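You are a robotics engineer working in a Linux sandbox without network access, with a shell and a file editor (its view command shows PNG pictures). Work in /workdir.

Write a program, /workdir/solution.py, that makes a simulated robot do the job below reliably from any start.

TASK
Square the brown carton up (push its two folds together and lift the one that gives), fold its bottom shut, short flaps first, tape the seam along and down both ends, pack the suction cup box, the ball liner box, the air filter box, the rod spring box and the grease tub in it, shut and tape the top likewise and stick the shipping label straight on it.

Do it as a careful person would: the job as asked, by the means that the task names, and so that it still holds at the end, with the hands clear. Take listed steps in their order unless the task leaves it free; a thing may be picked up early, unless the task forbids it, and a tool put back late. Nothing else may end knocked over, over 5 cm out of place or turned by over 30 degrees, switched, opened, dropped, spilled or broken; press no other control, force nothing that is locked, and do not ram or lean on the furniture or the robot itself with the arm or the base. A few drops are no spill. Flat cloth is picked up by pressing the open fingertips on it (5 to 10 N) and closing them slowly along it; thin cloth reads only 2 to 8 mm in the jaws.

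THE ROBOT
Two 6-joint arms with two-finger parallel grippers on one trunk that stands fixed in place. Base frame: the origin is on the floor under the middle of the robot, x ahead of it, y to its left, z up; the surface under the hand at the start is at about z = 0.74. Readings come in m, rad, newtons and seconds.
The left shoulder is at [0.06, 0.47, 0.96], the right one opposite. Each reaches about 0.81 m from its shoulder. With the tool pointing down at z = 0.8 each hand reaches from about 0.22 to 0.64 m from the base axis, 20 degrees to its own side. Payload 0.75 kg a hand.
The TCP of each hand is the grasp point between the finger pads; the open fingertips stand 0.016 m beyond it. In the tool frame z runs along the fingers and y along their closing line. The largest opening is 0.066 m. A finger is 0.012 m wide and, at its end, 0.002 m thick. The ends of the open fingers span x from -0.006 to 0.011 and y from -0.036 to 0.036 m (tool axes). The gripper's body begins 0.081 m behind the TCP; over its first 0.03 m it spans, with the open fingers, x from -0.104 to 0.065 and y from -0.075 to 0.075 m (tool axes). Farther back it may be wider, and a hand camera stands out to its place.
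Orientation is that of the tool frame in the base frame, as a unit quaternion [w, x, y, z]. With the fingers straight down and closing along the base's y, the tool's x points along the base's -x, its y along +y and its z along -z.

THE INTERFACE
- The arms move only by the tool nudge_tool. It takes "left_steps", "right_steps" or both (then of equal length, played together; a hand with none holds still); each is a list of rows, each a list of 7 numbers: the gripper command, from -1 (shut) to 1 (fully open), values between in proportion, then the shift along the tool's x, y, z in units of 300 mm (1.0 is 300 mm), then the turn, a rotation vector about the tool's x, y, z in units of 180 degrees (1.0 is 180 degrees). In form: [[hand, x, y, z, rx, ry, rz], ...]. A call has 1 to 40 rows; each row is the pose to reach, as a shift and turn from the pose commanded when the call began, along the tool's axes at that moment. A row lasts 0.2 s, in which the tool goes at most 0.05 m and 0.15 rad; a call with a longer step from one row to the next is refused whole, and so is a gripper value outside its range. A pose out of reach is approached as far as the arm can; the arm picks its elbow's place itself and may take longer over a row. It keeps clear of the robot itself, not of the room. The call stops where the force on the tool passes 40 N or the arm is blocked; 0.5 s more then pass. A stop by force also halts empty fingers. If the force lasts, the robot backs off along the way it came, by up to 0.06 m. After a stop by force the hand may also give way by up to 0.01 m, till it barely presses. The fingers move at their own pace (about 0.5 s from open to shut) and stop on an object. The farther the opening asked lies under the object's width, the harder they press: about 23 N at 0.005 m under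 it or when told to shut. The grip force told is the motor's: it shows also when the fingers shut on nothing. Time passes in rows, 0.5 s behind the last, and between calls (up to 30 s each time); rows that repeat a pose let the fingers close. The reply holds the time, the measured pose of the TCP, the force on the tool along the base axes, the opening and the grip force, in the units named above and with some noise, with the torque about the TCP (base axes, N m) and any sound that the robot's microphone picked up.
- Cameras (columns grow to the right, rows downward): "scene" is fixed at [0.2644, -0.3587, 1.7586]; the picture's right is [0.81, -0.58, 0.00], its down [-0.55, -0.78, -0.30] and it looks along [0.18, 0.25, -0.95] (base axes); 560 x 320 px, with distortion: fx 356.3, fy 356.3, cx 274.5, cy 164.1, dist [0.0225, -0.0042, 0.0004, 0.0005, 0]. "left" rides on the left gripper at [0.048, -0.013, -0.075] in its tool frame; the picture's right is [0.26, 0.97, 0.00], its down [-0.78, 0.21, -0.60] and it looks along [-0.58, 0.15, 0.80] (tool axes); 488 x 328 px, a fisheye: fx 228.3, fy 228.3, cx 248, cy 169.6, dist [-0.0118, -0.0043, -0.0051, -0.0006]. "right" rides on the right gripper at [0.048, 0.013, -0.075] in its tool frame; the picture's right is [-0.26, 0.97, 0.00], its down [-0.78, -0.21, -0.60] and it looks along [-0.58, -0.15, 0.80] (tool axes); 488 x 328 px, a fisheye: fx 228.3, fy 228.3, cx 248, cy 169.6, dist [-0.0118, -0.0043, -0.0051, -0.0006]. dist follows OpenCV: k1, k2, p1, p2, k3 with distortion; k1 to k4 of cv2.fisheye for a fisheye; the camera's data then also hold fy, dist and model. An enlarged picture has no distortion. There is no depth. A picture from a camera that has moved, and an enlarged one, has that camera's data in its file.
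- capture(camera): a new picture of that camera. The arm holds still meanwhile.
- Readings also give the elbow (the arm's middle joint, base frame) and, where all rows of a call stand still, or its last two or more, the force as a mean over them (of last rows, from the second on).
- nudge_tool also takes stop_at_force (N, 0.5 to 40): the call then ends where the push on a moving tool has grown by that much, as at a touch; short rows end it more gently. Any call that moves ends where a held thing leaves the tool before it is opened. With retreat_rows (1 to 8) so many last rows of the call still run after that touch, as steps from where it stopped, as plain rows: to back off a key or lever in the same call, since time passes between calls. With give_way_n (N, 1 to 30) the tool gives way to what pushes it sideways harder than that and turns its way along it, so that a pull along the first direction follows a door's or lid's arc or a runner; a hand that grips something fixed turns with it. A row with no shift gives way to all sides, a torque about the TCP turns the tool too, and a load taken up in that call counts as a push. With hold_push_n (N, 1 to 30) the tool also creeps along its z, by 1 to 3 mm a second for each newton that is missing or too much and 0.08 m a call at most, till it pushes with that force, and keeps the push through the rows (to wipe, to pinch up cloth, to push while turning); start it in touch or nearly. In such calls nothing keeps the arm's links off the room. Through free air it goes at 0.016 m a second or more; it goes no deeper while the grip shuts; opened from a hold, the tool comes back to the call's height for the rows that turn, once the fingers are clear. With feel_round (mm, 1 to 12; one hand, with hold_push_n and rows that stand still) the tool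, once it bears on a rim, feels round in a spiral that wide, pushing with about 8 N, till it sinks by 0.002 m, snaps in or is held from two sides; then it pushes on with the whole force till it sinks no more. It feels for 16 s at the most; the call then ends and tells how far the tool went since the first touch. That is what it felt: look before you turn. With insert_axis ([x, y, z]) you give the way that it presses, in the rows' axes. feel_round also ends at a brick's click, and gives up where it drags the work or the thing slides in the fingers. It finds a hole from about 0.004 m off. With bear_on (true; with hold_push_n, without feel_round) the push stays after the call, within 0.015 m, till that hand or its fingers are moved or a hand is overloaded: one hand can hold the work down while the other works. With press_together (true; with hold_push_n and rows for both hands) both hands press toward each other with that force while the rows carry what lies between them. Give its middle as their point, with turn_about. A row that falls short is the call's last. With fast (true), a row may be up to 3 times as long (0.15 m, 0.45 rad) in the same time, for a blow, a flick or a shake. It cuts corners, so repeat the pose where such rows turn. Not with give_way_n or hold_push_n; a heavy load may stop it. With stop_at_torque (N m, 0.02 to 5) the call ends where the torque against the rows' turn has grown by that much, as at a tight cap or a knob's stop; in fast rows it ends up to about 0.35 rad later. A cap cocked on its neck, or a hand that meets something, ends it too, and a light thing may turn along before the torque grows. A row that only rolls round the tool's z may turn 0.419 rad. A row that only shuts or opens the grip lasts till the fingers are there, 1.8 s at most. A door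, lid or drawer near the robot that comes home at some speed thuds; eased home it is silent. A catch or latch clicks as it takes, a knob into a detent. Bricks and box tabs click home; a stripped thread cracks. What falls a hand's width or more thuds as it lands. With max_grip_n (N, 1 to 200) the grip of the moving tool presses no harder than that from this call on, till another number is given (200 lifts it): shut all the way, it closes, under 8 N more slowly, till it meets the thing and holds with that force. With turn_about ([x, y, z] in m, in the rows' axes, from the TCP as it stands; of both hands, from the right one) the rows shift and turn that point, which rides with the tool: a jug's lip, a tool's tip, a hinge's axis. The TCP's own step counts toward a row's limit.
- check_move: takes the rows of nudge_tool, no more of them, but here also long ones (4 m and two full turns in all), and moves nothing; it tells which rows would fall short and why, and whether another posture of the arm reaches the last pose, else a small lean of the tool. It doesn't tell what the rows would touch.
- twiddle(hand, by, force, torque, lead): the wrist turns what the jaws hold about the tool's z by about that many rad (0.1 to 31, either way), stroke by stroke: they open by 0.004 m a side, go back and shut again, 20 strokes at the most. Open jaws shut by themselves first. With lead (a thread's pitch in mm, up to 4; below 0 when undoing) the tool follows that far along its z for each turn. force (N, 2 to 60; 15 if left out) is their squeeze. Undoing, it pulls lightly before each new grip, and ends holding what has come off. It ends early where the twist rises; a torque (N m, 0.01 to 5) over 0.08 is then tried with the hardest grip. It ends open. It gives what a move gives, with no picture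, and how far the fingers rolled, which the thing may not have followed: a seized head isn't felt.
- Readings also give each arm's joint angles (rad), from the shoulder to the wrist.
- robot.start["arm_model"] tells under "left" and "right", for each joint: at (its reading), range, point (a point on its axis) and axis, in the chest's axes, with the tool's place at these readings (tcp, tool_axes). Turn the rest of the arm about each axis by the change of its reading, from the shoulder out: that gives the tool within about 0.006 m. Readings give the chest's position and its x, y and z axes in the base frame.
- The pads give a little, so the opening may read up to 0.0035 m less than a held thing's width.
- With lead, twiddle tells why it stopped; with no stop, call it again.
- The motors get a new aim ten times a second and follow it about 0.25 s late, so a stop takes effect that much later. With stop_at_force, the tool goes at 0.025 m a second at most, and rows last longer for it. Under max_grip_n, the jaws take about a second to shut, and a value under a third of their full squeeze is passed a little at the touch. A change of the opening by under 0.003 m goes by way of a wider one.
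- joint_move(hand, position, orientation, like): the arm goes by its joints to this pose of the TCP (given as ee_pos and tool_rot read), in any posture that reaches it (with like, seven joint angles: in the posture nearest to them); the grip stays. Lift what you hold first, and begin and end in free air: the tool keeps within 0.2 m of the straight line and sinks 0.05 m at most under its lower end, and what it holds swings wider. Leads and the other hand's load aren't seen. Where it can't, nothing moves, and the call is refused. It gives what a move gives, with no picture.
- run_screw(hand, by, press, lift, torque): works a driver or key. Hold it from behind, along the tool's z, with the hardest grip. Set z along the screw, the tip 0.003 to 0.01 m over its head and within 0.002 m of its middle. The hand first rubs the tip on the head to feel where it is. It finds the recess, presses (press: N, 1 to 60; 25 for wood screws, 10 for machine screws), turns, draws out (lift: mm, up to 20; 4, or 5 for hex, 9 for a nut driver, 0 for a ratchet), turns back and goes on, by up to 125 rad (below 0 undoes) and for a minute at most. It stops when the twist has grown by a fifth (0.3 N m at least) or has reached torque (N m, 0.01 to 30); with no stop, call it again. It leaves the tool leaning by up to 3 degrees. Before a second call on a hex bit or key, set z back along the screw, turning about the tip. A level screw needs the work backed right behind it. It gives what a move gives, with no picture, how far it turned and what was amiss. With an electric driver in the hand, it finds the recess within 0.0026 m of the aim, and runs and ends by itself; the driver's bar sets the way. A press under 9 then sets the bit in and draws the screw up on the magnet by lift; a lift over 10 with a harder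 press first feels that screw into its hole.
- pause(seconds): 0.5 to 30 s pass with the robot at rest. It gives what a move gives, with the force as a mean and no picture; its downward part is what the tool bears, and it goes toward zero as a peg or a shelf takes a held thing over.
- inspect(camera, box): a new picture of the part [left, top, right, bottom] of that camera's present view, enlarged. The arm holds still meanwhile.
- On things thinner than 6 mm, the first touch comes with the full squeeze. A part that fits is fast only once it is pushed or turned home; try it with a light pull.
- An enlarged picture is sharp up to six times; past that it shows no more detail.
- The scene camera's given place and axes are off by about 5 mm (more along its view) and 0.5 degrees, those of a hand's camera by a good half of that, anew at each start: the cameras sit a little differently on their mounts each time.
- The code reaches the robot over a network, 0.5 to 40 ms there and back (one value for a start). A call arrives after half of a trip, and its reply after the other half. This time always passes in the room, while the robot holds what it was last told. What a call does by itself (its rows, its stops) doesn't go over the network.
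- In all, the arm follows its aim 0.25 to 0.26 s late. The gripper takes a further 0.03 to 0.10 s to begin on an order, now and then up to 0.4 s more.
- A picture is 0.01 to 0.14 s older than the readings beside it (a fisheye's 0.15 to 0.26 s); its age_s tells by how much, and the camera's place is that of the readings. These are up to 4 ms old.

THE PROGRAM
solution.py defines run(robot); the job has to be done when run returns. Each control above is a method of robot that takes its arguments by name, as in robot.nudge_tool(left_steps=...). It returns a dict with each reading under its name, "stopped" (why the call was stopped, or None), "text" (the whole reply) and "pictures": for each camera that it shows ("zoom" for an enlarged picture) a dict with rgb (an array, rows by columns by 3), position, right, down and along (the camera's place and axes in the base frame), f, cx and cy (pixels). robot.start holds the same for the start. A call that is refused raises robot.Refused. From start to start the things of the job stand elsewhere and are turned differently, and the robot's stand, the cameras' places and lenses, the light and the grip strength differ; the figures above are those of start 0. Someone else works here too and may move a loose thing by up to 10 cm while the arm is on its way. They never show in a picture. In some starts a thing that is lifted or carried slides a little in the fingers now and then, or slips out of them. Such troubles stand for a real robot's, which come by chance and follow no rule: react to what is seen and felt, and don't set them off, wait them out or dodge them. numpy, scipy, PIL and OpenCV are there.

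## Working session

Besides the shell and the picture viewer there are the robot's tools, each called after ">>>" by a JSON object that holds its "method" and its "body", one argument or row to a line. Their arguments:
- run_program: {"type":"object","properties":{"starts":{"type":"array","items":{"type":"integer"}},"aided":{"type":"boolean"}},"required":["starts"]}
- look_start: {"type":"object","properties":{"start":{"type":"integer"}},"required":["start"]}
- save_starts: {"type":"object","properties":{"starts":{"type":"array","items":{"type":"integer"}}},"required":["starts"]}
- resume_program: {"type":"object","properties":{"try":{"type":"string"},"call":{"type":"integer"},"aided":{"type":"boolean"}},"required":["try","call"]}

Start 0 reads:
clock: 0.0
left_ee_pos: [0.3425, 0.0876, 1.0]
left_tool_rot: [-0.007, 0.003, 1.0, 0.01]
left_force: [0.6, -0.2, 0.1]
left_torque: [-0.04, 0.0, -0.03]
left_grip_width: 0.0659
left_grasp_force: 0.0
left_joint angles: [0.935, 0.435, 0.0, 1.161, 0.0, 1.571, 0.929]
left_elbow: [0.1669, 0.3251, 1.2071]
right_ee_pos: [0.31, -0.1701, 1.077]
right_tool_rot: [-0.006, -0.002, 1.0, -0.008]
right_force: [0.9, 0.2, -0.2]
right_torque: [0.0, 0.0, -0.01]
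right_grip_width: 0.0659
right_grasp_force: 0.1
right_joint angles: [0.876, 0.122, 0.0, 1.363, 0.0, 1.677, 0.873]
right_elbow: [0.1209, -0.3971, 1.2509]
chest position: [-0.0001, 0.0001, 0.96]
chest axes: [[1.0, 0.0, 0.0], [0.0, 1.0, 0.0], [0.0, 0.0, 1.0]]
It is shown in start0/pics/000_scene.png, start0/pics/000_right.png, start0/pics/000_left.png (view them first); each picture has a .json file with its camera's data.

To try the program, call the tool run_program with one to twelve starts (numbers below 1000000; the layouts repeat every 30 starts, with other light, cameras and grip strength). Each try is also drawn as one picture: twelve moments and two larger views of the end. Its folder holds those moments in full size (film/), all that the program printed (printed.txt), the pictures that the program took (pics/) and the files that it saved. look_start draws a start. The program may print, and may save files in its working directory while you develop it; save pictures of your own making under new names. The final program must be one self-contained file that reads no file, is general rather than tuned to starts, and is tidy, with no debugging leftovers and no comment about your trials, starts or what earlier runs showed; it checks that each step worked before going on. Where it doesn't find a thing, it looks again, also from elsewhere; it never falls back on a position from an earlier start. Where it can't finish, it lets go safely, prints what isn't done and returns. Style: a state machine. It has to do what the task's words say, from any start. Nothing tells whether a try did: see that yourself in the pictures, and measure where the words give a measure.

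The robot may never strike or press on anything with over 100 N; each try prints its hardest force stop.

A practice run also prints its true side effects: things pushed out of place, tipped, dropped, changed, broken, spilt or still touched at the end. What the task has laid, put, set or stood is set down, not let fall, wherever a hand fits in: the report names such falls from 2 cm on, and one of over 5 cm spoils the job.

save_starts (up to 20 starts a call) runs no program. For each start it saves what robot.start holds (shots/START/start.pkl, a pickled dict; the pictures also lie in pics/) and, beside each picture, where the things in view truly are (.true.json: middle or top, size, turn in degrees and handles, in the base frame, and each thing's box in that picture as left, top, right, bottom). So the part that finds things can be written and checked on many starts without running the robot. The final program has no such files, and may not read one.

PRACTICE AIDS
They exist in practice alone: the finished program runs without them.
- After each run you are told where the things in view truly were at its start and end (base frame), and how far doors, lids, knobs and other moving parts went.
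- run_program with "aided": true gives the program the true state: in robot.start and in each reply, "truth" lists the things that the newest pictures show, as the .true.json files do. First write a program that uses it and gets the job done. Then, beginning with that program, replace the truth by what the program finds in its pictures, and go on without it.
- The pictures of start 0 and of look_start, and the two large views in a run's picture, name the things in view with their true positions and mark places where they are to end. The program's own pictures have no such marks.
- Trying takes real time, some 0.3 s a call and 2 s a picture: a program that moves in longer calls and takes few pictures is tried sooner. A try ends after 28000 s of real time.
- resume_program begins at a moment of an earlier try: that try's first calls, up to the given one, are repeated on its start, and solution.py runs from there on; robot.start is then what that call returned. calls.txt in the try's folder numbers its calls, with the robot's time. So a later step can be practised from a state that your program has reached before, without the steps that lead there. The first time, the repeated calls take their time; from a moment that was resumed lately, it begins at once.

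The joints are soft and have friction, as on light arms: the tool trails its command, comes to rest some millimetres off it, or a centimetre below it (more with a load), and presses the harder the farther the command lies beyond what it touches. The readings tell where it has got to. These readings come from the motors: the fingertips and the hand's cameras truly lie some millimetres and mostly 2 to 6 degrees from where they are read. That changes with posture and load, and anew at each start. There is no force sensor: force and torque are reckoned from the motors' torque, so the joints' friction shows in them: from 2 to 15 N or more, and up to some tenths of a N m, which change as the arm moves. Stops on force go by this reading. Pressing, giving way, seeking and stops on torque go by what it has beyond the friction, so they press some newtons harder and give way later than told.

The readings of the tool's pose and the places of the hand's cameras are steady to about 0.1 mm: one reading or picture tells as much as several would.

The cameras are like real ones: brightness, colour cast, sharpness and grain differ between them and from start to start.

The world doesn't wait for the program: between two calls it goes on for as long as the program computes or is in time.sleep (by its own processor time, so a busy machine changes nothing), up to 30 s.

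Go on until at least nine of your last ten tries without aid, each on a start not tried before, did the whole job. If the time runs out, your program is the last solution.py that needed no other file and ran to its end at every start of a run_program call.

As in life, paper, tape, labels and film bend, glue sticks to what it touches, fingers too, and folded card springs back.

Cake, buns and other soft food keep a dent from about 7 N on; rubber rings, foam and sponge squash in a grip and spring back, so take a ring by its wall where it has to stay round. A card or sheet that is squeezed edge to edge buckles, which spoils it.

```bash
cd /workdir; ls -laR . | head -60; cat start0/pics/*.json; nproc; free -g; python3 -c "import sys, numpy, scipy, cv2; print(sys.version, numpy.__version__, scipy.__version__, cv2.__version__)"
```

```text
.:
total 16
drwxr-xr-x  4 agent agent 4096 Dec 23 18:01 .
drwxr-xr-x 22 root  root  4096 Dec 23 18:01 ..
drwxr-xr-x  2 agent agent 4096 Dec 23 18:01 pics
drwxr-xr-x  3 agent agent 4096 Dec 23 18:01 start0

./pics:
total 8
drwxr-xr-x 2 agent agent 4096 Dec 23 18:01 .
drwxr-xr-x 4 agent agent 4096 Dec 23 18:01 ..

./start0:
total 12
drwxr-xr-x 3 agent agent 4096 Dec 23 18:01 .
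drwxr-xr-x 4 agent agent 4096 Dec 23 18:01 ..
drwxr-xr-x 2 agent agent 4096 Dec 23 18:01 pics

./start0/pics:
total 828
drwxr-xr-x 2 agent agent   4096 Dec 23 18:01 .
drwxr-xr-x 3 agent agent   4096 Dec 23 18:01 ..
-rw-r--r-- 1 agent agent    275 Jan  1  1970 000_left.json
-rw-r--r-- 1 agent agent 254290 Jan  1  1970 000_left.png
-rw-r--r-- 1 agent agent    279 Jan  1  1970 000_right.json
-rw-r--r-- 1 agent agent 252936 Jan  1  1970 000_right.png
-rw-r--r-- 1 agent agent    276 Jan  1  1970 000_scene.json
-rw-r--r-- 1 agent agent 313139 Jan  1  1970 000_scene.png
{"position": [0.2947, 0.0732, 1.0745], "right": [-0.2519, 0.9675, 0.0215], "down": [0.7845, 0.1912, 0.59], "along": [0.5668, 0.1654, -0.8071], "f": 228.3, "cx": 248.0, "cy": 169.6, "fy": 228.3, "dist": [-0.0118, -0.0043, -0.0051, -0.0006], "model": "fisheye", "age_s": 0.223}{"position": [0.2627, -0.1563, 1.1531], "right": [0.2516, 0.9677, -0.0183], "down": [0.7832, -0.1924, 0.5914], "along": [0.5687, -0.163, -0.8063], "f": 228.3, "cx": 248.0, "cy": 169.6, "fy": 228.3, "dist": [-0.0118, -0.0043, -0.0051, -0.0006], "model": "fisheye", "age_s": 0.247}{"position": [0.2644, -0.3587, 1.7586], "right": [0.8137, -0.5812, 0.0], "down": [-0.5536, -0.7751, -0.3046], "along": [0.177, 0.2479, -0.9525], "f": 356.3, "cx": 274.5, "cy": 164.1, "fy": 356.3, "dist": [0.0225, -0.0042, 0.0004, 0.0005, 0], "model": "radial", "age_s": 0.052}2
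               total        used        free      shared  buff/cache   available
Mem:               3           0           3           0           0           3
Swap:              0           0           0
3.13.15 (main, Aug  5 2026, 12:25:43) [GCC 15.3.0] 2.3.5 1.16.1 4.12.0
```

View /workdir/start0/pics/000_scene.png

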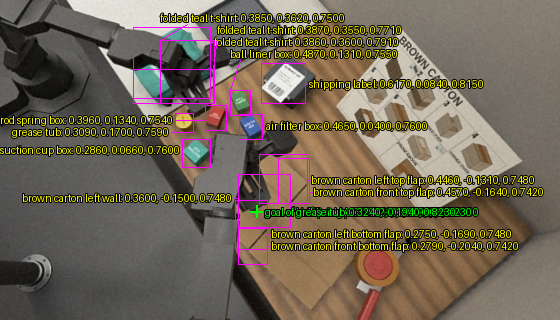

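View /workdir/start0/pics/000_right.png

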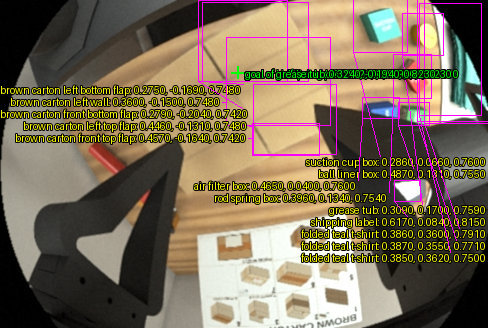

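View /workdir/start0/pics/000_left.png

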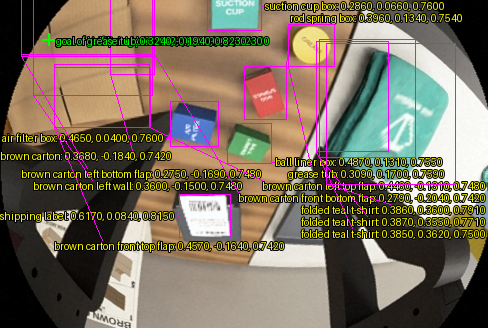

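>>> {"method": "save_starts", "body": {
  "starts": [0,1,2,3,4,5,6,7,8,9,10,11,12,13,14,15,16,17,18,19]
}}

```text
shots/0: start.pkl, pics/000_scene.true.json, pics/000_right.true.json, pics/000_left.true.json
shots/1: start.pkl, pics/000_scene.true.json, pics/000_right.true.json, pics/000_left.true.json
shots/2: start.pkl, pics/000_scene.true.json, pics/000_right.true.json, pics/000_left.true.json
shots/3: start.pkl, pics/000_scene.true.json, pics/000_right.true.json, pics/000_left.true.json
shots/4: start.pkl, pics/000_scene.true.json, pics/000_right.true.json, pics/000_left.true.json
shots/5: start.pkl, pics/000_scene.true.json, pics/000_right.true.json, pics/000_left.true.json
shots/6: start.pkl, pics/000_scene.true.json, pics/000_right.true.json, pics/000_left.true.json
shots/7: start.pkl, pics/000_scene.true.json, pics/000_right.true.json, pics/000_left.true.json
shots/8: start.pkl, pics/000_scene.true.json, pics/000_right.true.json, pics/000_left.true.json
shots/9: start.pkl, pics/000_scene.true.json, pics/000_right.true.json, pics/000_left.true.json
shots/10: start.pkl, pics/000_scene.true.json, pics/000_right.true.json, pics/000_left.true.json
shots/11: start.pkl, pics/000_scene.true.json, pics/000_right.true.json, pics/000_left.true.json
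shots/12: start.pkl, pics/000_scene.true.json, pics/000_right.true.json, pics/000_left.true.json
shots/13: start.pkl, pics/000_scene.true.json, pics/000_right.true.json, pics/000_left.true.json
shots/14: start.pkl, pics/000_scene.true.json, pics/000_right.true.json, pics/000_left.true.json
shots/15: start.pkl, pics/000_scene.true.json, pics/000_right.true.json, pics/000_left.true.json
shots/16: start.pkl, pics/000_scene.true.json, pics/000_right.true.json, pics/000_left.true.json
shots/17: start.pkl, pics/000_scene.true.json, pics/000_right.true.json, pics/000_left.true.json
shots/18: start.pkl, pics/000_scene.true.json, pics/000_right.true.json, pics/000_left.true.json
shots/19: start.pkl, pics/000_scene.true.json, pics/000_right.true.json, pics/000_left.true.json
```

>>> {"method": "look_start", "body": {
  "start": 1
}}

```text
clock: 0.0
left_ee_pos: [0.3388, 0.0986, 1.0057]
left_tool_rot: [-0.007, 0.002, 1.0, 0.01]
left_force: [0.4, 0.2, 1.0]
left_torque: [0.02, -0.02, -0.02]
left_grip_width: 0.0659
left_grasp_force: 0.0
left_joint angles: [0.927, 0.391, 0.0, 1.213, 0.0, 1.564, 0.922]
left_elbow: [0.162, 0.335, 1.2151]
right_ee_pos: [0.3634, -0.2054, 1.0484]
right_tool_rot: [-0.008, -0.002, 1.0, -0.006]
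right_force: [0.2, 0.2, 0.1]
right_torque: [0.0, 0.01, -0.06]
right_grip_width: 0.0659
right_grasp_force: 0.0
right_joint angles: [0.717, 0.161, 0.0, 1.407, 0.0, 1.595, 0.712]
right_elbow: [0.1399, -0.4, 1.2469]
chest position: [0.0001, -0.0001, 0.9599]
chest axes: [[1.0, 0.0, 0.0], [0.0, 1.0, 0.0], [0.0, 0.0, 1.0]]
pictures: runs/002_start1/pics/000_scene.png, runs/002_start1/pics/000_right.png, runs/002_start1/pics/000_left.png
```

```bash
cd /workdir; ls -R shots/0 runs; python3 -c "
import json
for c in ['scene','left','right']:
    d=json.load(open(f'shots/0/pics/000_{c}.true.json'))
    print(c, type(d))
    if isinstance(d,dict):
        for k,v in d.items(): print(k,v)
    else:
        for x in d: print(x)
"
python3 -c "
import pickle
d=pickle.load(open('shots/0/start.pkl','rb'))
for k,v in d.items():
    if k!='pictures': print(k,':',v)
print({k:{a:(b if a!='rgb' else b.shape) for a,b in v.items()} for k,v in d['pictures'].items()})
"
```

```text
runs:
002_start1

runs/002_start1:
pics

runs/002_start1/pics:
000_left.json
000_left.png
000_right.json
000_right.png
000_scene.json
000_scene.png

shots/0:
pics
start.pkl

shots/0/pics:
000_left.json
000_left.png
000_left.true.json
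000_right.json
000_right.png
000_right.true.json
000_scene.json
000_scene.png
000_scene.true.json
scene <class 'dict'>
time_s 0.0
things [{'name': 'brown carton', 'centre': [0.368, -0.184, 0.742], 'size': [0.23, 0.101, 0.004], 'yaw': -77.0, 'tilt': 0, 'foot_top_z': [0.74, 0.743]}, {'name': 'suction cup box', 'centre': [0.286, 0.066, 0.76], 'size': [0.055, 0.055, 0.04], 'yaw': 102.0, 'tilt': 0, 'foot_top_z': [0.74, 0.78], 'box': [182, 139, 210, 167]}, {'name': 'brown carton inside', 'top': [0.324, -0.194, 0.823], 'size': [0.218, 0.148], 'yaw': -77.0}, {'name': 'ball liner box', 'centre': [0.487, 0.131, 0.755], 'size': [0.04, 0.06, 0.03], 'yaw': -11.0, 'tilt': 0, 'foot_top_z': [0.74, 0.77], 'box': [230, 90, 250, 115]}, {'name': 'air filter box', 'centre': [0.465, 0.04, 0.76], 'size': [0.042, 0.062, 0.04], 'yaw': 176.0, 'tilt': 0, 'foot_top_z': [0.74, 0.78], 'box': [239, 114, 262, 139]}, {'name': 'rod spring box', 'centre': [0.396, 0.134, 0.754], 'size': [0.04, 0.062, 0.028], 'yaw': -55.0, 'tilt': 0, 'foot_top_z': [0.74, 0.768], 'box': [205, 105, 226, 130]}, {'name': 'grease tub', 'centre': [0.309, 0.17, 0.759], 'size': [0.051, 0.051, 0.038], 'yaw': 70.0, 'tilt': 0, 'foot_top_z': [0.74, 0.778], 'box': [175, 113, 193, 132]}, {'name': 'shipping label', 'centre': [0.617, 0.084, 0.815], 'size': [0.076, 0.114, 0.0], 'yaw': -76.0, 'tilt': 0, 'foot_top_z': [0.814, 0.816], 'box': [261, 63, 305, 103]}, {'name': 'brown carton left bottom flap', 'centre': [0.275, -0.169, 0.748], 'handles': [[0.249, -0.201, 0.749]], 'moves': 'turns', 'axis': [0.22, -0.98, 0.03], 'pivot': [0.315, -0.16, 0.748], 'now': 0.0, 'shut_open': [90.0, 0.0], 'box': [235, 200, 267, 249]}, {'name': 'brown carton left wall', 'centre': [0.36, -0.15, 0.748], 'moves': 'turns', 'axis': [-0.98, -0.22, 0.0], 'pivot': [0.378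, -0.228, 0.749], 'now': 2.0, 'shut_open': [90.0, 0.0], 'box': [238, 174, 290, 227]}, {'name': 'brown carton front bottom flap', 'centre': [0.279, -0.204, 0.742], 'handles': [[0.239, -0.174, 0.742]], 'moves': 'turns', 'axis': [-0.22, 0.98, 0.0], 'pivot': [0.319, -0.195, 0.742], 'now': 0.0, 'shut_open': [90.0, 0.0], 'box': [238, 228, 267, 264]}, {'name': 'brown carton left top flap', 'centre': [0.446, -0.131, 0.748], 'handles': [[0.477, -0.124, 0.748]], 'moves': 'turns', 'axis': [-0.22, 0.98, -0.03], 'pivot': [0.406, -0.14, 0.748], 'now': 0.0, 'shut_open': [90.0, 0.0], 'box': [259, 154, 307, 203]}, {'name': 'folded teal t-shirt', 'centre': [0.386, 0.36, 0.791], 'size': [0.189, 0.229, 0.021], 'yaw': -90.0, 'tilt': 0, 'foot_top_z': [0.779, 0.804], 'box': [133, 27, 210, 98]}, {'name': 'folded teal t-shirt', 'centre': [0.387, 0.355, 0.771], 'size': [0.189, 0.229, 0.021], 'yaw': -89.0, 'tilt': 0, 'foot_top_z': [0.758, 0.783], 'box': [133, 69, 213, 103]}, {'name': 'brown carton front top flap', 'centre': [0.457, -0.164, 0.742], 'handles': [[0.489, -0.157, 0.742]], 'moves': 'turns', 'axis': [0.22, -0.98, 0.0], 'pivot': [0.417, -0.173, 0.742], 'now': 0.0, 'shut_open': [90.0, 0.0], 'box': [278, 158, 309, 203]}, {'name': 'folded teal t-shirt', 'centre': [0.385, 0.362, 0.75], 'size': [0.189, 0.229, 0.021], 'yaw': -91.0, 'tilt': 0, 'foot_top_z': [0.74, 0.761], 'box': [160, 40, 214, 103]}]
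left <class 'dict'>
time_s 0.0
things [{'name': 'brown carton', 'centre': [0.368, -0.184, 0.742], 'size': [0.23, 0.101, 0.004], 'yaw': -77.0, 'tilt': 0, 'foot_top_z': [0.74, 0.743], 'box': [110, -2, 154, 74]}, {'name': 'suction cup box', 'centre': [0.286, 0.066, 0.76], 'size': [0.055, 0.055, 0.04], 'yaw': 102.0, 'tilt': 0, 'foot_top_z': [0.74, 0.78], 'box': [207, -14, 261, 30]}, {'name': 'brown carton inside', 'top': [0.324, -0.194, 0.823], 'size': [0.218, 0.148], 'yaw': -77.0}, {'name': 'ball liner box', 'centre': [0.487, 0.131, 0.755], 'size': [0.04, 0.06, 0.03], 'yaw': -11.0, 'tilt': 0, 'foot_top_z': [0.74, 0.77], 'box': [227, 123, 271, 163]}, {'name': 'air filter box', 'centre': [0.465, 0.04, 0.76], 'size': [0.042, 0.062, 0.04], 'yaw': 176.0, 'tilt': 0, 'foot_top_z': [0.74, 0.78], 'box': [170, 101, 218, 146]}, {'name': 'rod spring box', 'centre': [0.396, 0.134, 0.754], 'size': [0.04, 0.062, 0.028], 'yaw': -55.0, 'tilt': 0, 'foot_top_z': [0.74, 0.768], 'box': [244, 66, 286, 119]}, {'name': 'grease tub', 'centre': [0.309, 0.17, 0.759], 'size': [0.051, 0.051, 0.038], 'yaw': 70.0, 'tilt': 0, 'foot_top_z': [0.74, 0.778], 'box': [288, 24, 334, 66]}, {'name': 'shipping label', 'centre': [0.617, 0.084, 0.815], 'size': [0.076, 0.114, 0.0], 'yaw': -76.0, 'tilt': 0, 'foot_top_z': [0.814, 0.816], 'box': [179, 194, 230, 237]}, {'name': 'brown carton left bottom flap', 'centre': [0.275, -0.169, 0.748], 'handles': [[0.249, -0.201, 0.749]], 'moves': 'turns', 'axis': [0.22, -0.98, 0.03], 'pivot': [0.315, -0.16, 0.748], 'now': 0.0, 'shut_open': [90.0, 0.0], 'box': [21, -53, 154, 56]}, {'name': 'brown carton left wall', 'centre': [0.36, -0.15, 0.748], 'moves': 'turns', 'axis': [-0.98, -0.22, 0.0], 'pivot': [0.378, -0.228, 0.749], 'now': 2.0, 'shut_open': [90.0, 0.0], 'box': [33, -3, 152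, 95]}, {'name': 'brown carton front bottom flap', 'centre': [0.279, -0.204, 0.742], 'handles': [[0.239, -0.174, 0.742]], 'moves': 'turns', 'axis': [-0.22, 0.98, 0.0], 'pivot': [0.319, -0.195, 0.742], 'now': 0.0, 'shut_open': [90.0, 0.0], 'box': [21, -54, 154, 54]}, {'name': 'brown carton left top flap', 'centre': [0.446, -0.131, 0.748], 'handles': [[0.477, -0.124, 0.748]], 'moves': 'turns', 'axis': [-0.22, 0.98, -0.03], 'pivot': [0.406, -0.14, 0.748], 'now': 0.0, 'shut_open': [90.0, 0.0], 'box': [54, 64, 149, 127]}, {'name': 'folded teal t-shirt', 'centre': [0.386, 0.36, 0.791], 'size': [0.189, 0.229, 0.021], 'yaw': -90.0, 'tilt': 0, 'foot_top_z': [0.779, 0.804], 'box': [326, 43, 455, 184]}, {'name': 'folded teal t-shirt', 'centre': [0.387, 0.355, 0.771], 'size': [0.189, 0.229, 0.021], 'yaw': -89.0, 'tilt': 0, 'foot_top_z': [0.758, 0.783], 'box': [319, 39, 415, 157]}, {'name': 'brown carton front top flap', 'centre': [0.457, -0.164, 0.742], 'handles': [[0.489, -0.157, 0.742]], 'moves': 'turns', 'axis': [0.22, -0.98, 0.0], 'pivot': [0.417, -0.173, 0.742], 'now': 0.0, 'shut_open': [90.0, 0.0], 'box': [54, 67, 150, 127]}, {'name': 'folded teal t-shirt', 'centre': [0.385, 0.362, 0.75], 'size': [0.189, 0.229, 0.021], 'yaw': -91.0, 'tilt': 0, 'foot_top_z': [0.74, 0.761], 'box': [316, 41, 388, 151]}]
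right <class 'dict'>
time_s 0.0
things [{'name': 'brown carton', 'centre': [0.368, -0.184, 0.742], 'size': [0.23, 0.101, 0.004], 'yaw': -77.0, 'tilt': 0, 'foot_top_z': [0.74, 0.743]}, {'name': 'suction cup box', 'centre': [0.286, 0.066, 0.76], 'size': [0.055, 0.055, 0.04], 'yaw': 102.0, 'tilt': 0, 'foot_top_z': [0.74, 0.78], 'box': [353, -3, 407, 52]}, {'name': 'brown carton inside', 'top': [0.324, -0.194, 0.823], 'size': [0.218, 0.148], 'yaw': -77.0}, {'name': 'ball liner box', 'centre': [0.487, 0.131, 0.755], 'size': [0.04, 0.06, 0.03], 'yaw': -11.0, 'tilt': 0, 'foot_top_z': [0.74, 0.77], 'box': [398, 102, 429, 125]}, {'name': 'air filter box', 'centre': [0.465, 0.04, 0.76], 'size': [0.042, 0.062, 0.04], 'yaw': 176.0, 'tilt': 0, 'foot_top_z': [0.74, 0.78], 'box': [362, 97, 399, 118]}, {'name': 'rod spring box', 'centre': [0.396, 0.134, 0.754], 'size': [0.04, 0.062, 0.028], 'yaw': -55.0, 'tilt': 0, 'foot_top_z': [0.74, 0.768], 'box': [393, 54, 431, 98]}, {'name': 'grease tub', 'centre': [0.309, 0.17, 0.759], 'size': [0.051, 0.051, 0.038], 'yaw': 70.0, 'tilt': 0, 'foot_top_z': [0.74, 0.778], 'box': [402, 13, 443, 55]}, {'name': 'shipping label', 'centre': [0.617, 0.084, 0.815], 'size': [0.076, 0.114, 0.0], 'yaw': -76.0, 'tilt': 0, 'foot_top_z': [0.814, 0.816], 'box': [394, 180, 420, 201]}, {'name': 'brown carton left bottom flap', 'centre': [0.275, -0.169, 0.748], 'handles': [[0.249, -0.201, 0.749]], 'moves': 'turns', 'axis': [0.22, -0.98, 0.03], 'pivot': [0.315, -0.16, 0.748], 'now': 0.0, 'shut_open': [90.0, 0.0], 'box': [202, 2, 308, 81]}, {'name': 'brown carton left wall', 'centre': [0.36, -0.15, 0.748], 'moves': 'turns', 'axis': [-0.98, -0.22, 0.0], 'pivot': [0.378, -0.228, 0.749], 'now': 2.0, 'shut_open': [90.0, 0.0], 'box': [226, 37, 330, 125]}, {'name': 'brown carton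 front bottom flap', 'centre': [0.279, -0.204, 0.742], 'handles': [[0.239, -0.174, 0.742]], 'moves': 'turns', 'axis': [-0.22, 0.98, 0.0], 'pivot': [0.319, -0.195, 0.742], 'now': 0.0, 'shut_open': [90.0, 0.0], 'box': [198, 0, 287, 81]}, {'name': 'brown carton left top flap', 'centre': [0.446, -0.131, 0.748], 'handles': [[0.477, -0.124, 0.748]], 'moves': 'turns', 'axis': [-0.22, 0.98, -0.03], 'pivot': [0.406, -0.14, 0.748], 'now': 0.0, 'shut_open': [90.0, 0.0], 'box': [253, 84, 336, 154]}, {'name': 'folded teal t-shirt', 'centre': [0.386, 0.36, 0.791], 'size': [0.189, 0.229, 0.021], 'yaw': -90.0, 'tilt': 0, 'foot_top_z': [0.779, 0.804], 'box': [424, -3, 495, 123]}, {'name': 'folded teal t-shirt', 'centre': [0.387, 0.355, 0.771], 'size': [0.189, 0.229, 0.021], 'yaw': -89.0, 'tilt': 0, 'foot_top_z': [0.758, 0.783], 'box': [417, -8, 495, 121]}, {'name': 'brown carton front top flap', 'centre': [0.457, -0.164, 0.742], 'handles': [[0.489, -0.157, 0.742]], 'moves': 'turns', 'axis': [0.22, -0.98, 0.0], 'pivot': [0.417, -0.173, 0.742], 'now': 0.0, 'shut_open': [90.0, 0.0], 'box': [252, 123, 319, 155]}, {'name': 'folded teal t-shirt', 'centre': [0.385, 0.362, 0.75], 'size': [0.189, 0.229, 0.021], 'yaw': -91.0, 'tilt': 0, 'foot_top_z': [0.74, 0.761], 'box': [419, 3, 481, 115]}]
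stopped : None
text : clock: 0.0
left_ee_pos: [0.3425, 0.0876, 1.0]
left_tool_rot: [-0.007, 0.003, 1.0, 0.01]
left_force: [0.6, -0.2, 0.1]
left_torque: [-0.04, 0.0, -0.03]
left_grip_width: 0.0659
left_grasp_force: 0.0
left_joint angles: [0.935, 0.435, 0.0, 1.161, 0.0, 1.571, 0.929]
left_elbow: [0.1669, 0.3251, 1.2071]
right_ee_pos: [0.31, -0.1701, 1.077]
right_tool_rot: [-0.006, -0.002, 1.0, -0.008]
right_force: [0.9, 0.2, -0.2]
right_torque: [0.0, 0.0, -0.01]
right_grip_width: 0.0659
right_grasp_force: 0.1
right_joint angles: [0.876, 0.122, 0.0, 1.363, 0.0, 1.677, 0.873]
right_elbow: [0.1209, -0.3971, 1.2509]
chest position: [-0.0001, 0.0001, 0.96]
chest axes: [[1.0, 0.0, 0.0], [0.0, 1.0, 0.0], [0.0, 0.0, 1.0]]
clock : 0.0
left_ee_pos : [0.3425, 0.0876, 1.0]
left_tool_rot : [-0.007, 0.003, 1.0, 0.01]
left_force : [0.6, -0.2, 0.1]
left_torque : [-0.04, 0.0, -0.03]
left_grip_width : 0.0659
left_grasp_force : 0.0
left_joint angles : [0.935, 0.435, 0.0, 1.161, 0.0, 1.571, 0.929]
left_elbow : [0.1669, 0.3251, 1.2071]
right_ee_pos : [0.31, -0.1701, 1.077]
right_tool_rot : [-0.006, -0.002, 1.0, -0.008]
right_force : [0.9, 0.2, -0.2]
right_torque : [0.0, 0.0, -0.01]
right_grip_width : 0.0659
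right_grasp_force : 0.1
right_joint angles : [0.876, 0.122, 0.0, 1.363, 0.0, 1.677, 0.873]
right_elbow : [0.1209, -0.3971, 1.2509]
chest position : [-0.0001, 0.0001, 0.96]
chest axes : [[1.0, 0.0, 0.0], [0.0, 1.0, 0.0], [0.0, 0.0, 1.0]]
arm_model : {'left': {'at': [0.93497, 0.43424, 0.0, 1.16134, 0.00017, 1.5701, 0.92921], 'range': [[-3.05433, 3.05433], [-1.81514, 1.22173], [0.0, 0.0], [0.03491, 3.10669], [-3.05433, 3.05433], [-1.8326, 2.19911], [-3.05433, 3.05433]], 'point': [[0.06, 0.47, -0.0481], [0.06, 0.47, 0.0], [0.06, 0.47, 0.0], [0.167, 0.325, 0.2471], [0.2857, 0.1641, 0.2422], [0.3451, 0.0837, 0.2397], [0.3436, 0.0857, 0.135]], 'axis': [[0.0, 0.0, -1.0], [0.8046, 0.5938, 0.0], [0.0, 0.0, 0.0], [0.8046, 0.5938, 0.0], [-0.5936, 0.8044, 0.0248], [0.8046, 0.5938, -0.0003], [0.0145, -0.0192, 0.9997]], 'slides': [False, False, False, False, False, False, False], 'tcp': [0.3423, 0.0875, 0.04], 'tool_axes': [[-0.9999, 0.005, 0.0138], [0.0052, 0.9998, 0.0191], [-0.0137, 0.0192, -0.9997]]}, 'right': {'at': [0.87633, 0.12147, 0.0, 1.3624, -0.00052, 1.67726, 0.87214], 'range': [[-3.05433, 3.05433], [-1.81514, 1.22173], [0.0, 0.0], [0.03491, 3.10669], [-3.05433, 3.05433], [-1.8326, 2.19911], [-3.05433, 3.05433]], 'point': [[0.06, -0.47, -0.048], [0.06, -0.47, 0.0], [0.06, -0.47, 0.0], [0.1211, -0.3966, 0.2906], [0.2486, -0.2436, 0.3079], [0.3124, -0.167, 0.3166], [0.3111, -0.1686, 0.2119]], 'axis': [[0.0, 0.0, 1.0], [-0.7684, 0.64, 0.0], [0.0, 0.0, 0.0], [-0.7684, 0.64, 0.0], [0.6376, 0.7655, 0.0867], [-0.7683, 0.6401, -0.0005], [-0.0122, -0.0154, -0.9998]], 'slides': [False, False, False, False, False, False, False], 'tcp': [0.31, -0.1701, 0.1169], 'tool_axes': [[-0.9999, -0.0032, 0.0115], [-0.0034, 0.9999, -0.0154], [-0.0114, -0.0154, -0.9998]]}}
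{'scene': {'position': array([ 0.2644, -0.3587,  1.7586]), 'right': array([ 0.8137, -0.5812,  0.    ]), 'down': array([-0.5536, -0.7751, -0.3046]), 'along': array([ 0.177 ,  0.2479, -0.9525]), 'f': 356.3, 'cx': 274.5, 'cy': 164.1, 'fy': 356.3, 'dist': array([ 0.0225, -0.0042,  0.0004,  0.0005,  0.    ]), 'model': 'radial', 'age_s': 0.052, 'rgb': (320, 560, 3)}, 'right': {'position': array([ 0.2627, -0.1563,  1.1531]), 'right': array([ 0.2516,  0.9677, -0.0183]), 'down': array([ 0.7832, -0.1924,  0.5914]), 'along': array([ 0.5687, -0.163 , -0.8063]), 'f': 228.3, 'cx': 248.0, 'cy': 169.6, 'fy': 228.3, 'dist': array([-0.0118, -0.0043, -0.0051, -0.0006]), 'model': 'fisheye', 'age_s': 0.247, 'rgb': (328, 488, 3)}, 'left': {'position': array([0.2947, 0.0732, 1.0745]), 'right': array([-0.2519,  0.9675,  0.0215]), 'down': array([0.7845, 0.1912, 0.59  ]), 'along': array([ 0.5668,  0.1654, -0.8071]), 'f': 228.3, 'cx': 248.0, 'cy': 169.6, 'fy': 228.3, 'dist': array([-0.0118, -0.0043, -0.0051, -0.0006]), 'model': 'fisheye', 'age_s': 0.223, 'rgb': (328, 488, 3)}}
```

>>> {"method": "save_starts", "body": {
  "starts": [20,21,22,23,24,25,26,27,28,29]
}}

```text
shots/20: start.pkl, pics/000_scene.true.json, pics/000_right.true.json, pics/000_left.true.json
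shots/21: start.pkl, pics/000_scene.true.json, pics/000_right.true.json, pics/000_left.true.json
shots/22: start.pkl, pics/000_scene.true.json, pics/000_right.true.json, pics/000_left.true.json
shots/23: start.pkl, pics/000_scene.true.json, pics/000_right.true.json, pics/000_left.true.json
shots/24: start.pkl, pics/000_scene.true.json, pics/000_right.true.json, pics/000_left.true.json
shots/25: start.pkl, pics/000_scene.true.json, pics/000_right.true.json, pics/000_left.true.json
shots/26: start.pkl, pics/000_scene.true.json, pics/000_right.true.json, pics/000_left.true.json
shots/27: start.pkl, pics/000_scene.true.json, pics/000_right.true.json, pics/000_left.true.json
shots/28: start.pkl, pics/000_scene.true.json, pics/000_right.true.json, pics/000_left.true.json
shots/29: start.pkl, pics/000_scene.true.json, pics/000_right.true.json, pics/000_left.true.json
```

```bash
cd /workdir; mkdir -p tmp; cat > tmp/mont.py <<'E'
import sys
from PIL import Image, ImageDraw
def mont(files,out,cols=3,scale=1.0,labels=None):
    ims=[Image.open(f).convert('RGB') for f in files]
    ims=[i.resize((int(i.width*scale),int(i.height*scale)),Image.LANCZOS) for i in ims]
    w=max(i.width for i in ims);h=max(i.height for i in ims)
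    rows=(len(ims)+cols-1)//cols
    M=Image.new('RGB',(w*cols,h*rows))
    d=ImageDraw.Draw(M)
    for k,i in enumerate(ims):
        M.paste(i,((k%cols)*w,(k//cols)*h))
        d.text(((k%cols)*w+3,(k//cols)*h+3),labels[k] if labels else files[k][-28:],fill=(255,255,0))
    M.save(out)
if __name__=='__main__':
    mont(sys.argv[4:],sys.argv[1],int(sys.argv[2]),float(sys.argv[3]))
E
python3 tmp/mont.py tmp/a.png 3 1 $(for i in 0 1 2 3 4 5 6 7 8 9 10 11; do echo shots/$i/pics/000_scene.png; done)
python3 tmp/mont.py tmp/b.png 3 1 $(for i in 12 13 14 15 16 17 18 19 20 21 22 23; do echo shots/$i/pics/000_scene.png; done)
python3 -c "
import json
for s in range(30):
    th={}
    for c in ['scene','left','right']:
        for t in json.load(open(f'shots/{s}/pics/000_{c}.true.json'))['things']: th[t['name']]=t
    print(s, '; '.join(f\"{n} {t.get('centre',t.get('top'))} {t.get('size','')} {t.get('yaw','')}\" for n,t in th.items() if 'flap' not in n and 'wall' not in n))
" | head -12
```

```text
0 brown carton [0.368, -0.184, 0.742] [0.23, 0.101, 0.004] -77.0; suction cup box [0.286, 0.066, 0.76] [0.055, 0.055, 0.04] 102.0; brown carton inside [0.324, -0.194, 0.823] [0.218, 0.148] -77.0; ball liner box [0.487, 0.131, 0.755] [0.04, 0.06, 0.03] -11.0; air filter box [0.465, 0.04, 0.76] [0.042, 0.062, 0.04] 176.0; rod spring box [0.396, 0.134, 0.754] [0.04, 0.062, 0.028] -55.0; grease tub [0.309, 0.17, 0.759] [0.051, 0.051, 0.038] 70.0; shipping label [0.617, 0.084, 0.815] [0.076, 0.114, 0.0] -76.0; folded teal t-shirt [0.385, 0.362, 0.75] [0.189, 0.229, 0.021] -91.0
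1 brown carton [0.326, -0.138, 0.742] [0.23, 0.101, 0.004] -73.0; suction cup box [0.342, 0.079, 0.76] [0.055, 0.055, 0.04] -104.0; brown carton inside [0.283, -0.151, 0.823] [0.218, 0.148] -73.0; ball liner box [0.371, 0.169, 0.755] [0.04, 0.06, 0.03] 50.0; air filter box [0.447, 0.057, 0.76] [0.042, 0.062, 0.04] 29.0; rod spring box [0.538, 0.034, 0.754] [0.04, 0.062, 0.028] -8.0; grease tub [0.512, 0.147, 0.759] [0.051, 0.051, 0.038] 83.0; shipping label [0.642, 0.089, 0.815] [0.076, 0.114, 0.0] -65.0
2 suction cup box [0.408, 0.062, 0.76] [0.055, 0.055, 0.04] -113.0; brown carton inside [0.43, -0.107, 0.823] [0.218, 0.148] -87.0; ball liner box [0.414, 0.227, 0.755] [0.04, 0.06, 0.03] -175.0; air filter box [0.531, 0.077, 0.76] [0.042, 0.062, 0.04] -78.0; rod spring box [0.555, 0.253, 0.754] [0.04, 0.062, 0.028] 98.0; grease tub [0.532, 0.178, 0.759] [0.051, 0.051, 0.038] 101.0; shipping label [0.69, 0.14, 0.815] [0.076, 0.114, 0.0] -90.0; folded teal t-shirt [0.487, 0.405, 0.771] [0.189, 0.229, 0.021] -89.0
3 brown carton [0.375, -0.109, 0.742] [0.23, 0.101, 0.004] -79.0; suction cup box [0.321, 0.086, 0.76] [0.055, 0.055, 0.04] -106.0; brown carton inside [0.332, -0.117, 0.823] [0.218, 0.148] -79.0; ball liner box [0.423, 0.174, 0.755] [0.04, 0.06, 0.03] -121.0; air filter box [0.583, -0.013, 0.76] [0.042, 0.062, 0.04] -66.0; rod spring box [0.436, 0.08, 0.754] [0.04, 0.062, 0.028] -14.0; grease tub [0.582, -0.104, 0.759] [0.051, 0.051, 0.038] 103.0; shipping label [0.659, 0.156, 0.815] [0.076, 0.114, 0.0] -72.0
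4 brown carton [0.336, -0.176, 0.742] [0.23, 0.101, 0.004] -73.0; suction cup box [0.325, 0.041, 0.76] [0.055, 0.055, 0.04] 144.0; brown carton inside [0.293, -0.189, 0.823] [0.218, 0.148] -73.0; ball liner box [0.482, 0.117, 0.755] [0.04, 0.06, 0.03] 24.0; air filter box [0.399, 0.142, 0.76] [0.042, 0.062, 0.04] -30.0; rod spring box [0.435, 0.017, 0.754] [0.04, 0.062, 0.028] 35.0; grease tub [0.625, -0.077, 0.759] [0.051, 0.051, 0.038] 128.0; shipping label [0.61, 0.141, 0.815] [0.076, 0.114, 0.0] -98.0
5 brown carton [0.371, -0.15, 0.742] [0.23, 0.101, 0.004] -86.0; suction cup box [0.354, 0.047, 0.76] [0.055, 0.055, 0.04] -158.0; brown carton inside [0.326, -0.154, 0.823] [0.218, 0.148] -86.0; ball liner box [0.289, 0.16, 0.755] [0.04, 0.06, 0.03] 68.0; air filter box [0.505, 0.054, 0.76] [0.042, 0.062, 0.04] -159.0; rod spring box [0.494, 0.175, 0.754] [0.04, 0.062, 0.028] -60.0; grease tub [0.562, -0.071, 0.759] [0.051, 0.051, 0.038] -166.0; shipping label [0.635, 0.11, 0.815] [0.076, 0.114, 0.0] -86.0; folded teal t-shirt [0.386, 0.36, 0.791] [0.189, 0.229, 0.021] -90.0
6 suction cup box [0.546, 0.22, 0.76] [0.055, 0.055, 0.04] 160.0; brown carton inside [0.415, -0.095, 0.823] [0.218, 0.148] -90.0; ball liner box [0.303, 0.182, 0.755] [0.04, 0.06, 0.03] -16.0; air filter box [0.418, 0.071, 0.76] [0.042, 0.062, 0.04] -157.0; rod spring box [0.516, 0.072, 0.754] [0.04, 0.062, 0.028] 59.0; grease tub [0.426, 0.177, 0.759] [0.051, 0.051, 0.038] 98.0; shipping label [0.64, 0.14, 0.815] [0.076, 0.114, 0.0] -90.0; folded teal t-shirt [0.435, 0.412, 0.75] [0.189, 0.229, 0.021] -91.0; label feeder [0.666, 0.14, 0.777] [0.12, 0.118, 0.075] -90.0
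7 suction cup box [0.505, 0.197, 0.76] [0.055, 0.055, 0.04] -147.0; brown carton inside [0.363, -0.093, 0.823] [0.218, 0.148] -92.0; ball liner box [0.339, 0.103, 0.755] [0.04, 0.06, 0.03] -165.0; air filter box [0.552, 0.057, 0.76] [0.042, 0.062, 0.04] -50.0; rod spring box [0.412, 0.207, 0.754] [0.04, 0.062, 0.028] -143.0; grease tub [0.42, 0.067, 0.759] [0.051, 0.051, 0.038] 85.0; shipping label [0.621, 0.199, 0.815] [0.076, 0.114, 0.0] -95.0; folded teal t-shirt [0.436, 0.41, 0.791] [0.189, 0.229, 0.021] -90.0
8 brown carton [0.402, -0.097, 0.742] [0.23, 0.101, 0.004] -67.0; suction cup box [0.324, 0.144, 0.76] [0.055, 0.055, 0.04] -89.0; brown carton inside [0.36, -0.114, 0.823] [0.218, 0.148] -67.0; ball liner box [0.359, 0.225, 0.755] [0.04, 0.06, 0.03] -86.0; air filter box [0.477, 0.103, 0.76] [0.042, 0.062, 0.04] -88.0; rod spring box [0.501, 0.246, 0.754] [0.04, 0.062, 0.028] 110.0; grease tub [0.566, 0.128, 0.759] [0.051, 0.051, 0.038] -72.0; shipping label [0.653, 0.133, 0.815] [0.076, 0.114, 0.0] -86.0; folded teal t-shirt [0.435, 0.412, 0.75] [0.189, 0.229, 0.021] -91.0
9 suction cup box [0.324, 0.103, 0.76] [0.055, 0.055, 0.04] -176.0; brown carton inside [0.365, -0.095, 0.823] [0.218, 0.148] -90.0; ball liner box [0.295, 0.19, 0.755] [0.04, 0.06, 0.03] -90.0; air filter box [0.44, 0.096, 0.76] [0.042, 0.062, 0.04] 127.0; rod spring box [0.471, 0.218, 0.754] [0.04, 0.062, 0.028] 67.0; grease tub [0.386, 0.185, 0.759] [0.051, 0.051, 0.038] -86.0; shipping label [0.59, 0.14, 0.815] [0.076, 0.114, 0.0] -90.0; folded teal t-shirt [0.386, 0.41, 0.791] [0.189, 0.229, 0.021] -90.0
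10 suction cup box [0.354, 0.104, 0.76] [0.055, 0.055, 0.04] -36.0; brown carton inside [0.384, -0.107, 0.823] [0.218, 0.148] -93.0; ball liner box [0.363, 0.23, 0.755] [0.04, 0.06, 0.03] -82.0; air filter box [0.46, 0.201, 0.76] [0.042, 0.062, 0.04] -13.0; rod spring box [0.446, 0.106, 0.754] [0.04, 0.062, 0.028] -164.0; grease tub [0.546, 0.118, 0.759] [0.051, 0.051, 0.038] 150.0; shipping label [0.66, 0.182, 0.815] [0.076, 0.114, 0.0] -94.0; folded teal t-shirt [0.436, 0.41, 0.791] [0.189, 0.229, 0.021] -90.0
11 brown carton [0.462, -0.096, 0.742] [0.23, 0.101, 0.004] -83.0; suction cup box [0.518, 0.223, 0.76] [0.055, 0.055, 0.04] 119.0; brown carton inside [0.417, -0.101, 0.823] [0.218, 0.148] -83.0; ball liner box [0.344, 0.128, 0.755] [0.04, 0.06, 0.03] -90.0; air filter box [0.436, 0.097, 0.76] [0.042, 0.062, 0.04] 114.0; rod spring box [0.415, 0.212, 0.754] [0.04, 0.062, 0.028] 137.0; grease tub [0.545, 0.112, 0.759] [0.051, 0.051, 0.038] -22.0; shipping label [0.67, 0.118, 0.815] [0.076, 0.114, 0.0] -70.0; folded teal t-shirt [0.435, 0.412, 0.75] [0.189, 0.229, 0.021] -91.0Exception ignored on flushing sys.stdout:
BrokenPipeError: [Errno 32] Broken pipe
```

View /workdir/tmp/a.png

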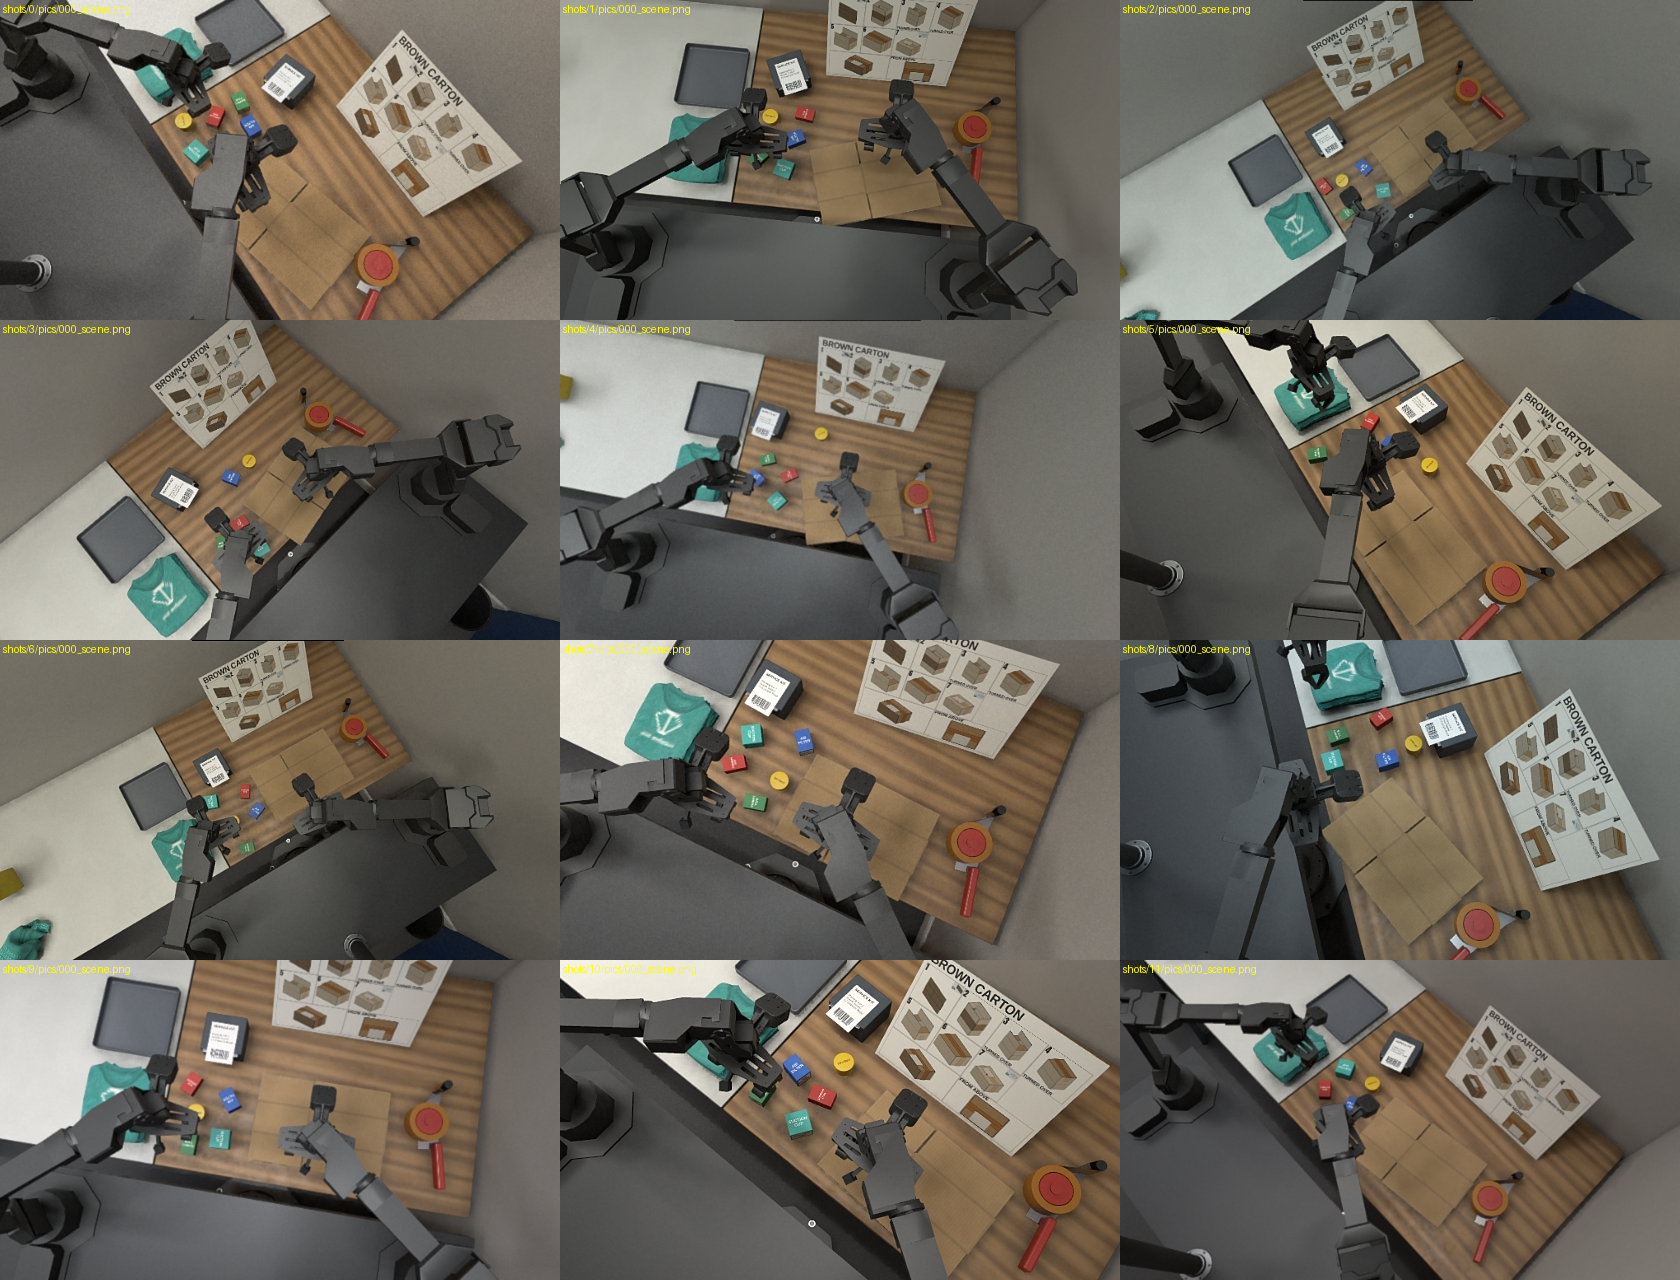

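```bash
cd /workdir; cat > solution.py <<'E'
import numpy as np, json
from PIL import Image
def run(robot):
    print([k for k in dir(robot) if not k.startswith('_')])
    for t in robot.start.get('truth',[]): print(t)
    r=robot.joint_move(hand='right',position=[0.25,-0.45,1.1],orientation=[0,0,1,0])
    print(r['text'])
    r=robot.joint_move(hand='left',position=[0.25,0.45,1.1],orientation=[0,0,1,0])
    r=robot.capture(camera='scene')
    print(r['text'])
    for t in r.get('truth',[]): print(t)
    for box in ([330,20,530,220],[330,210,450,320],[240,40,330,120],[220,150,390,320]):
        r=robot.inspect(camera='scene',box=box)
        print({k:(v if k!='rgb' else v.shape) for k,v in r['pictures']['zoom'].items()})
E
```

```text
(no output)
```

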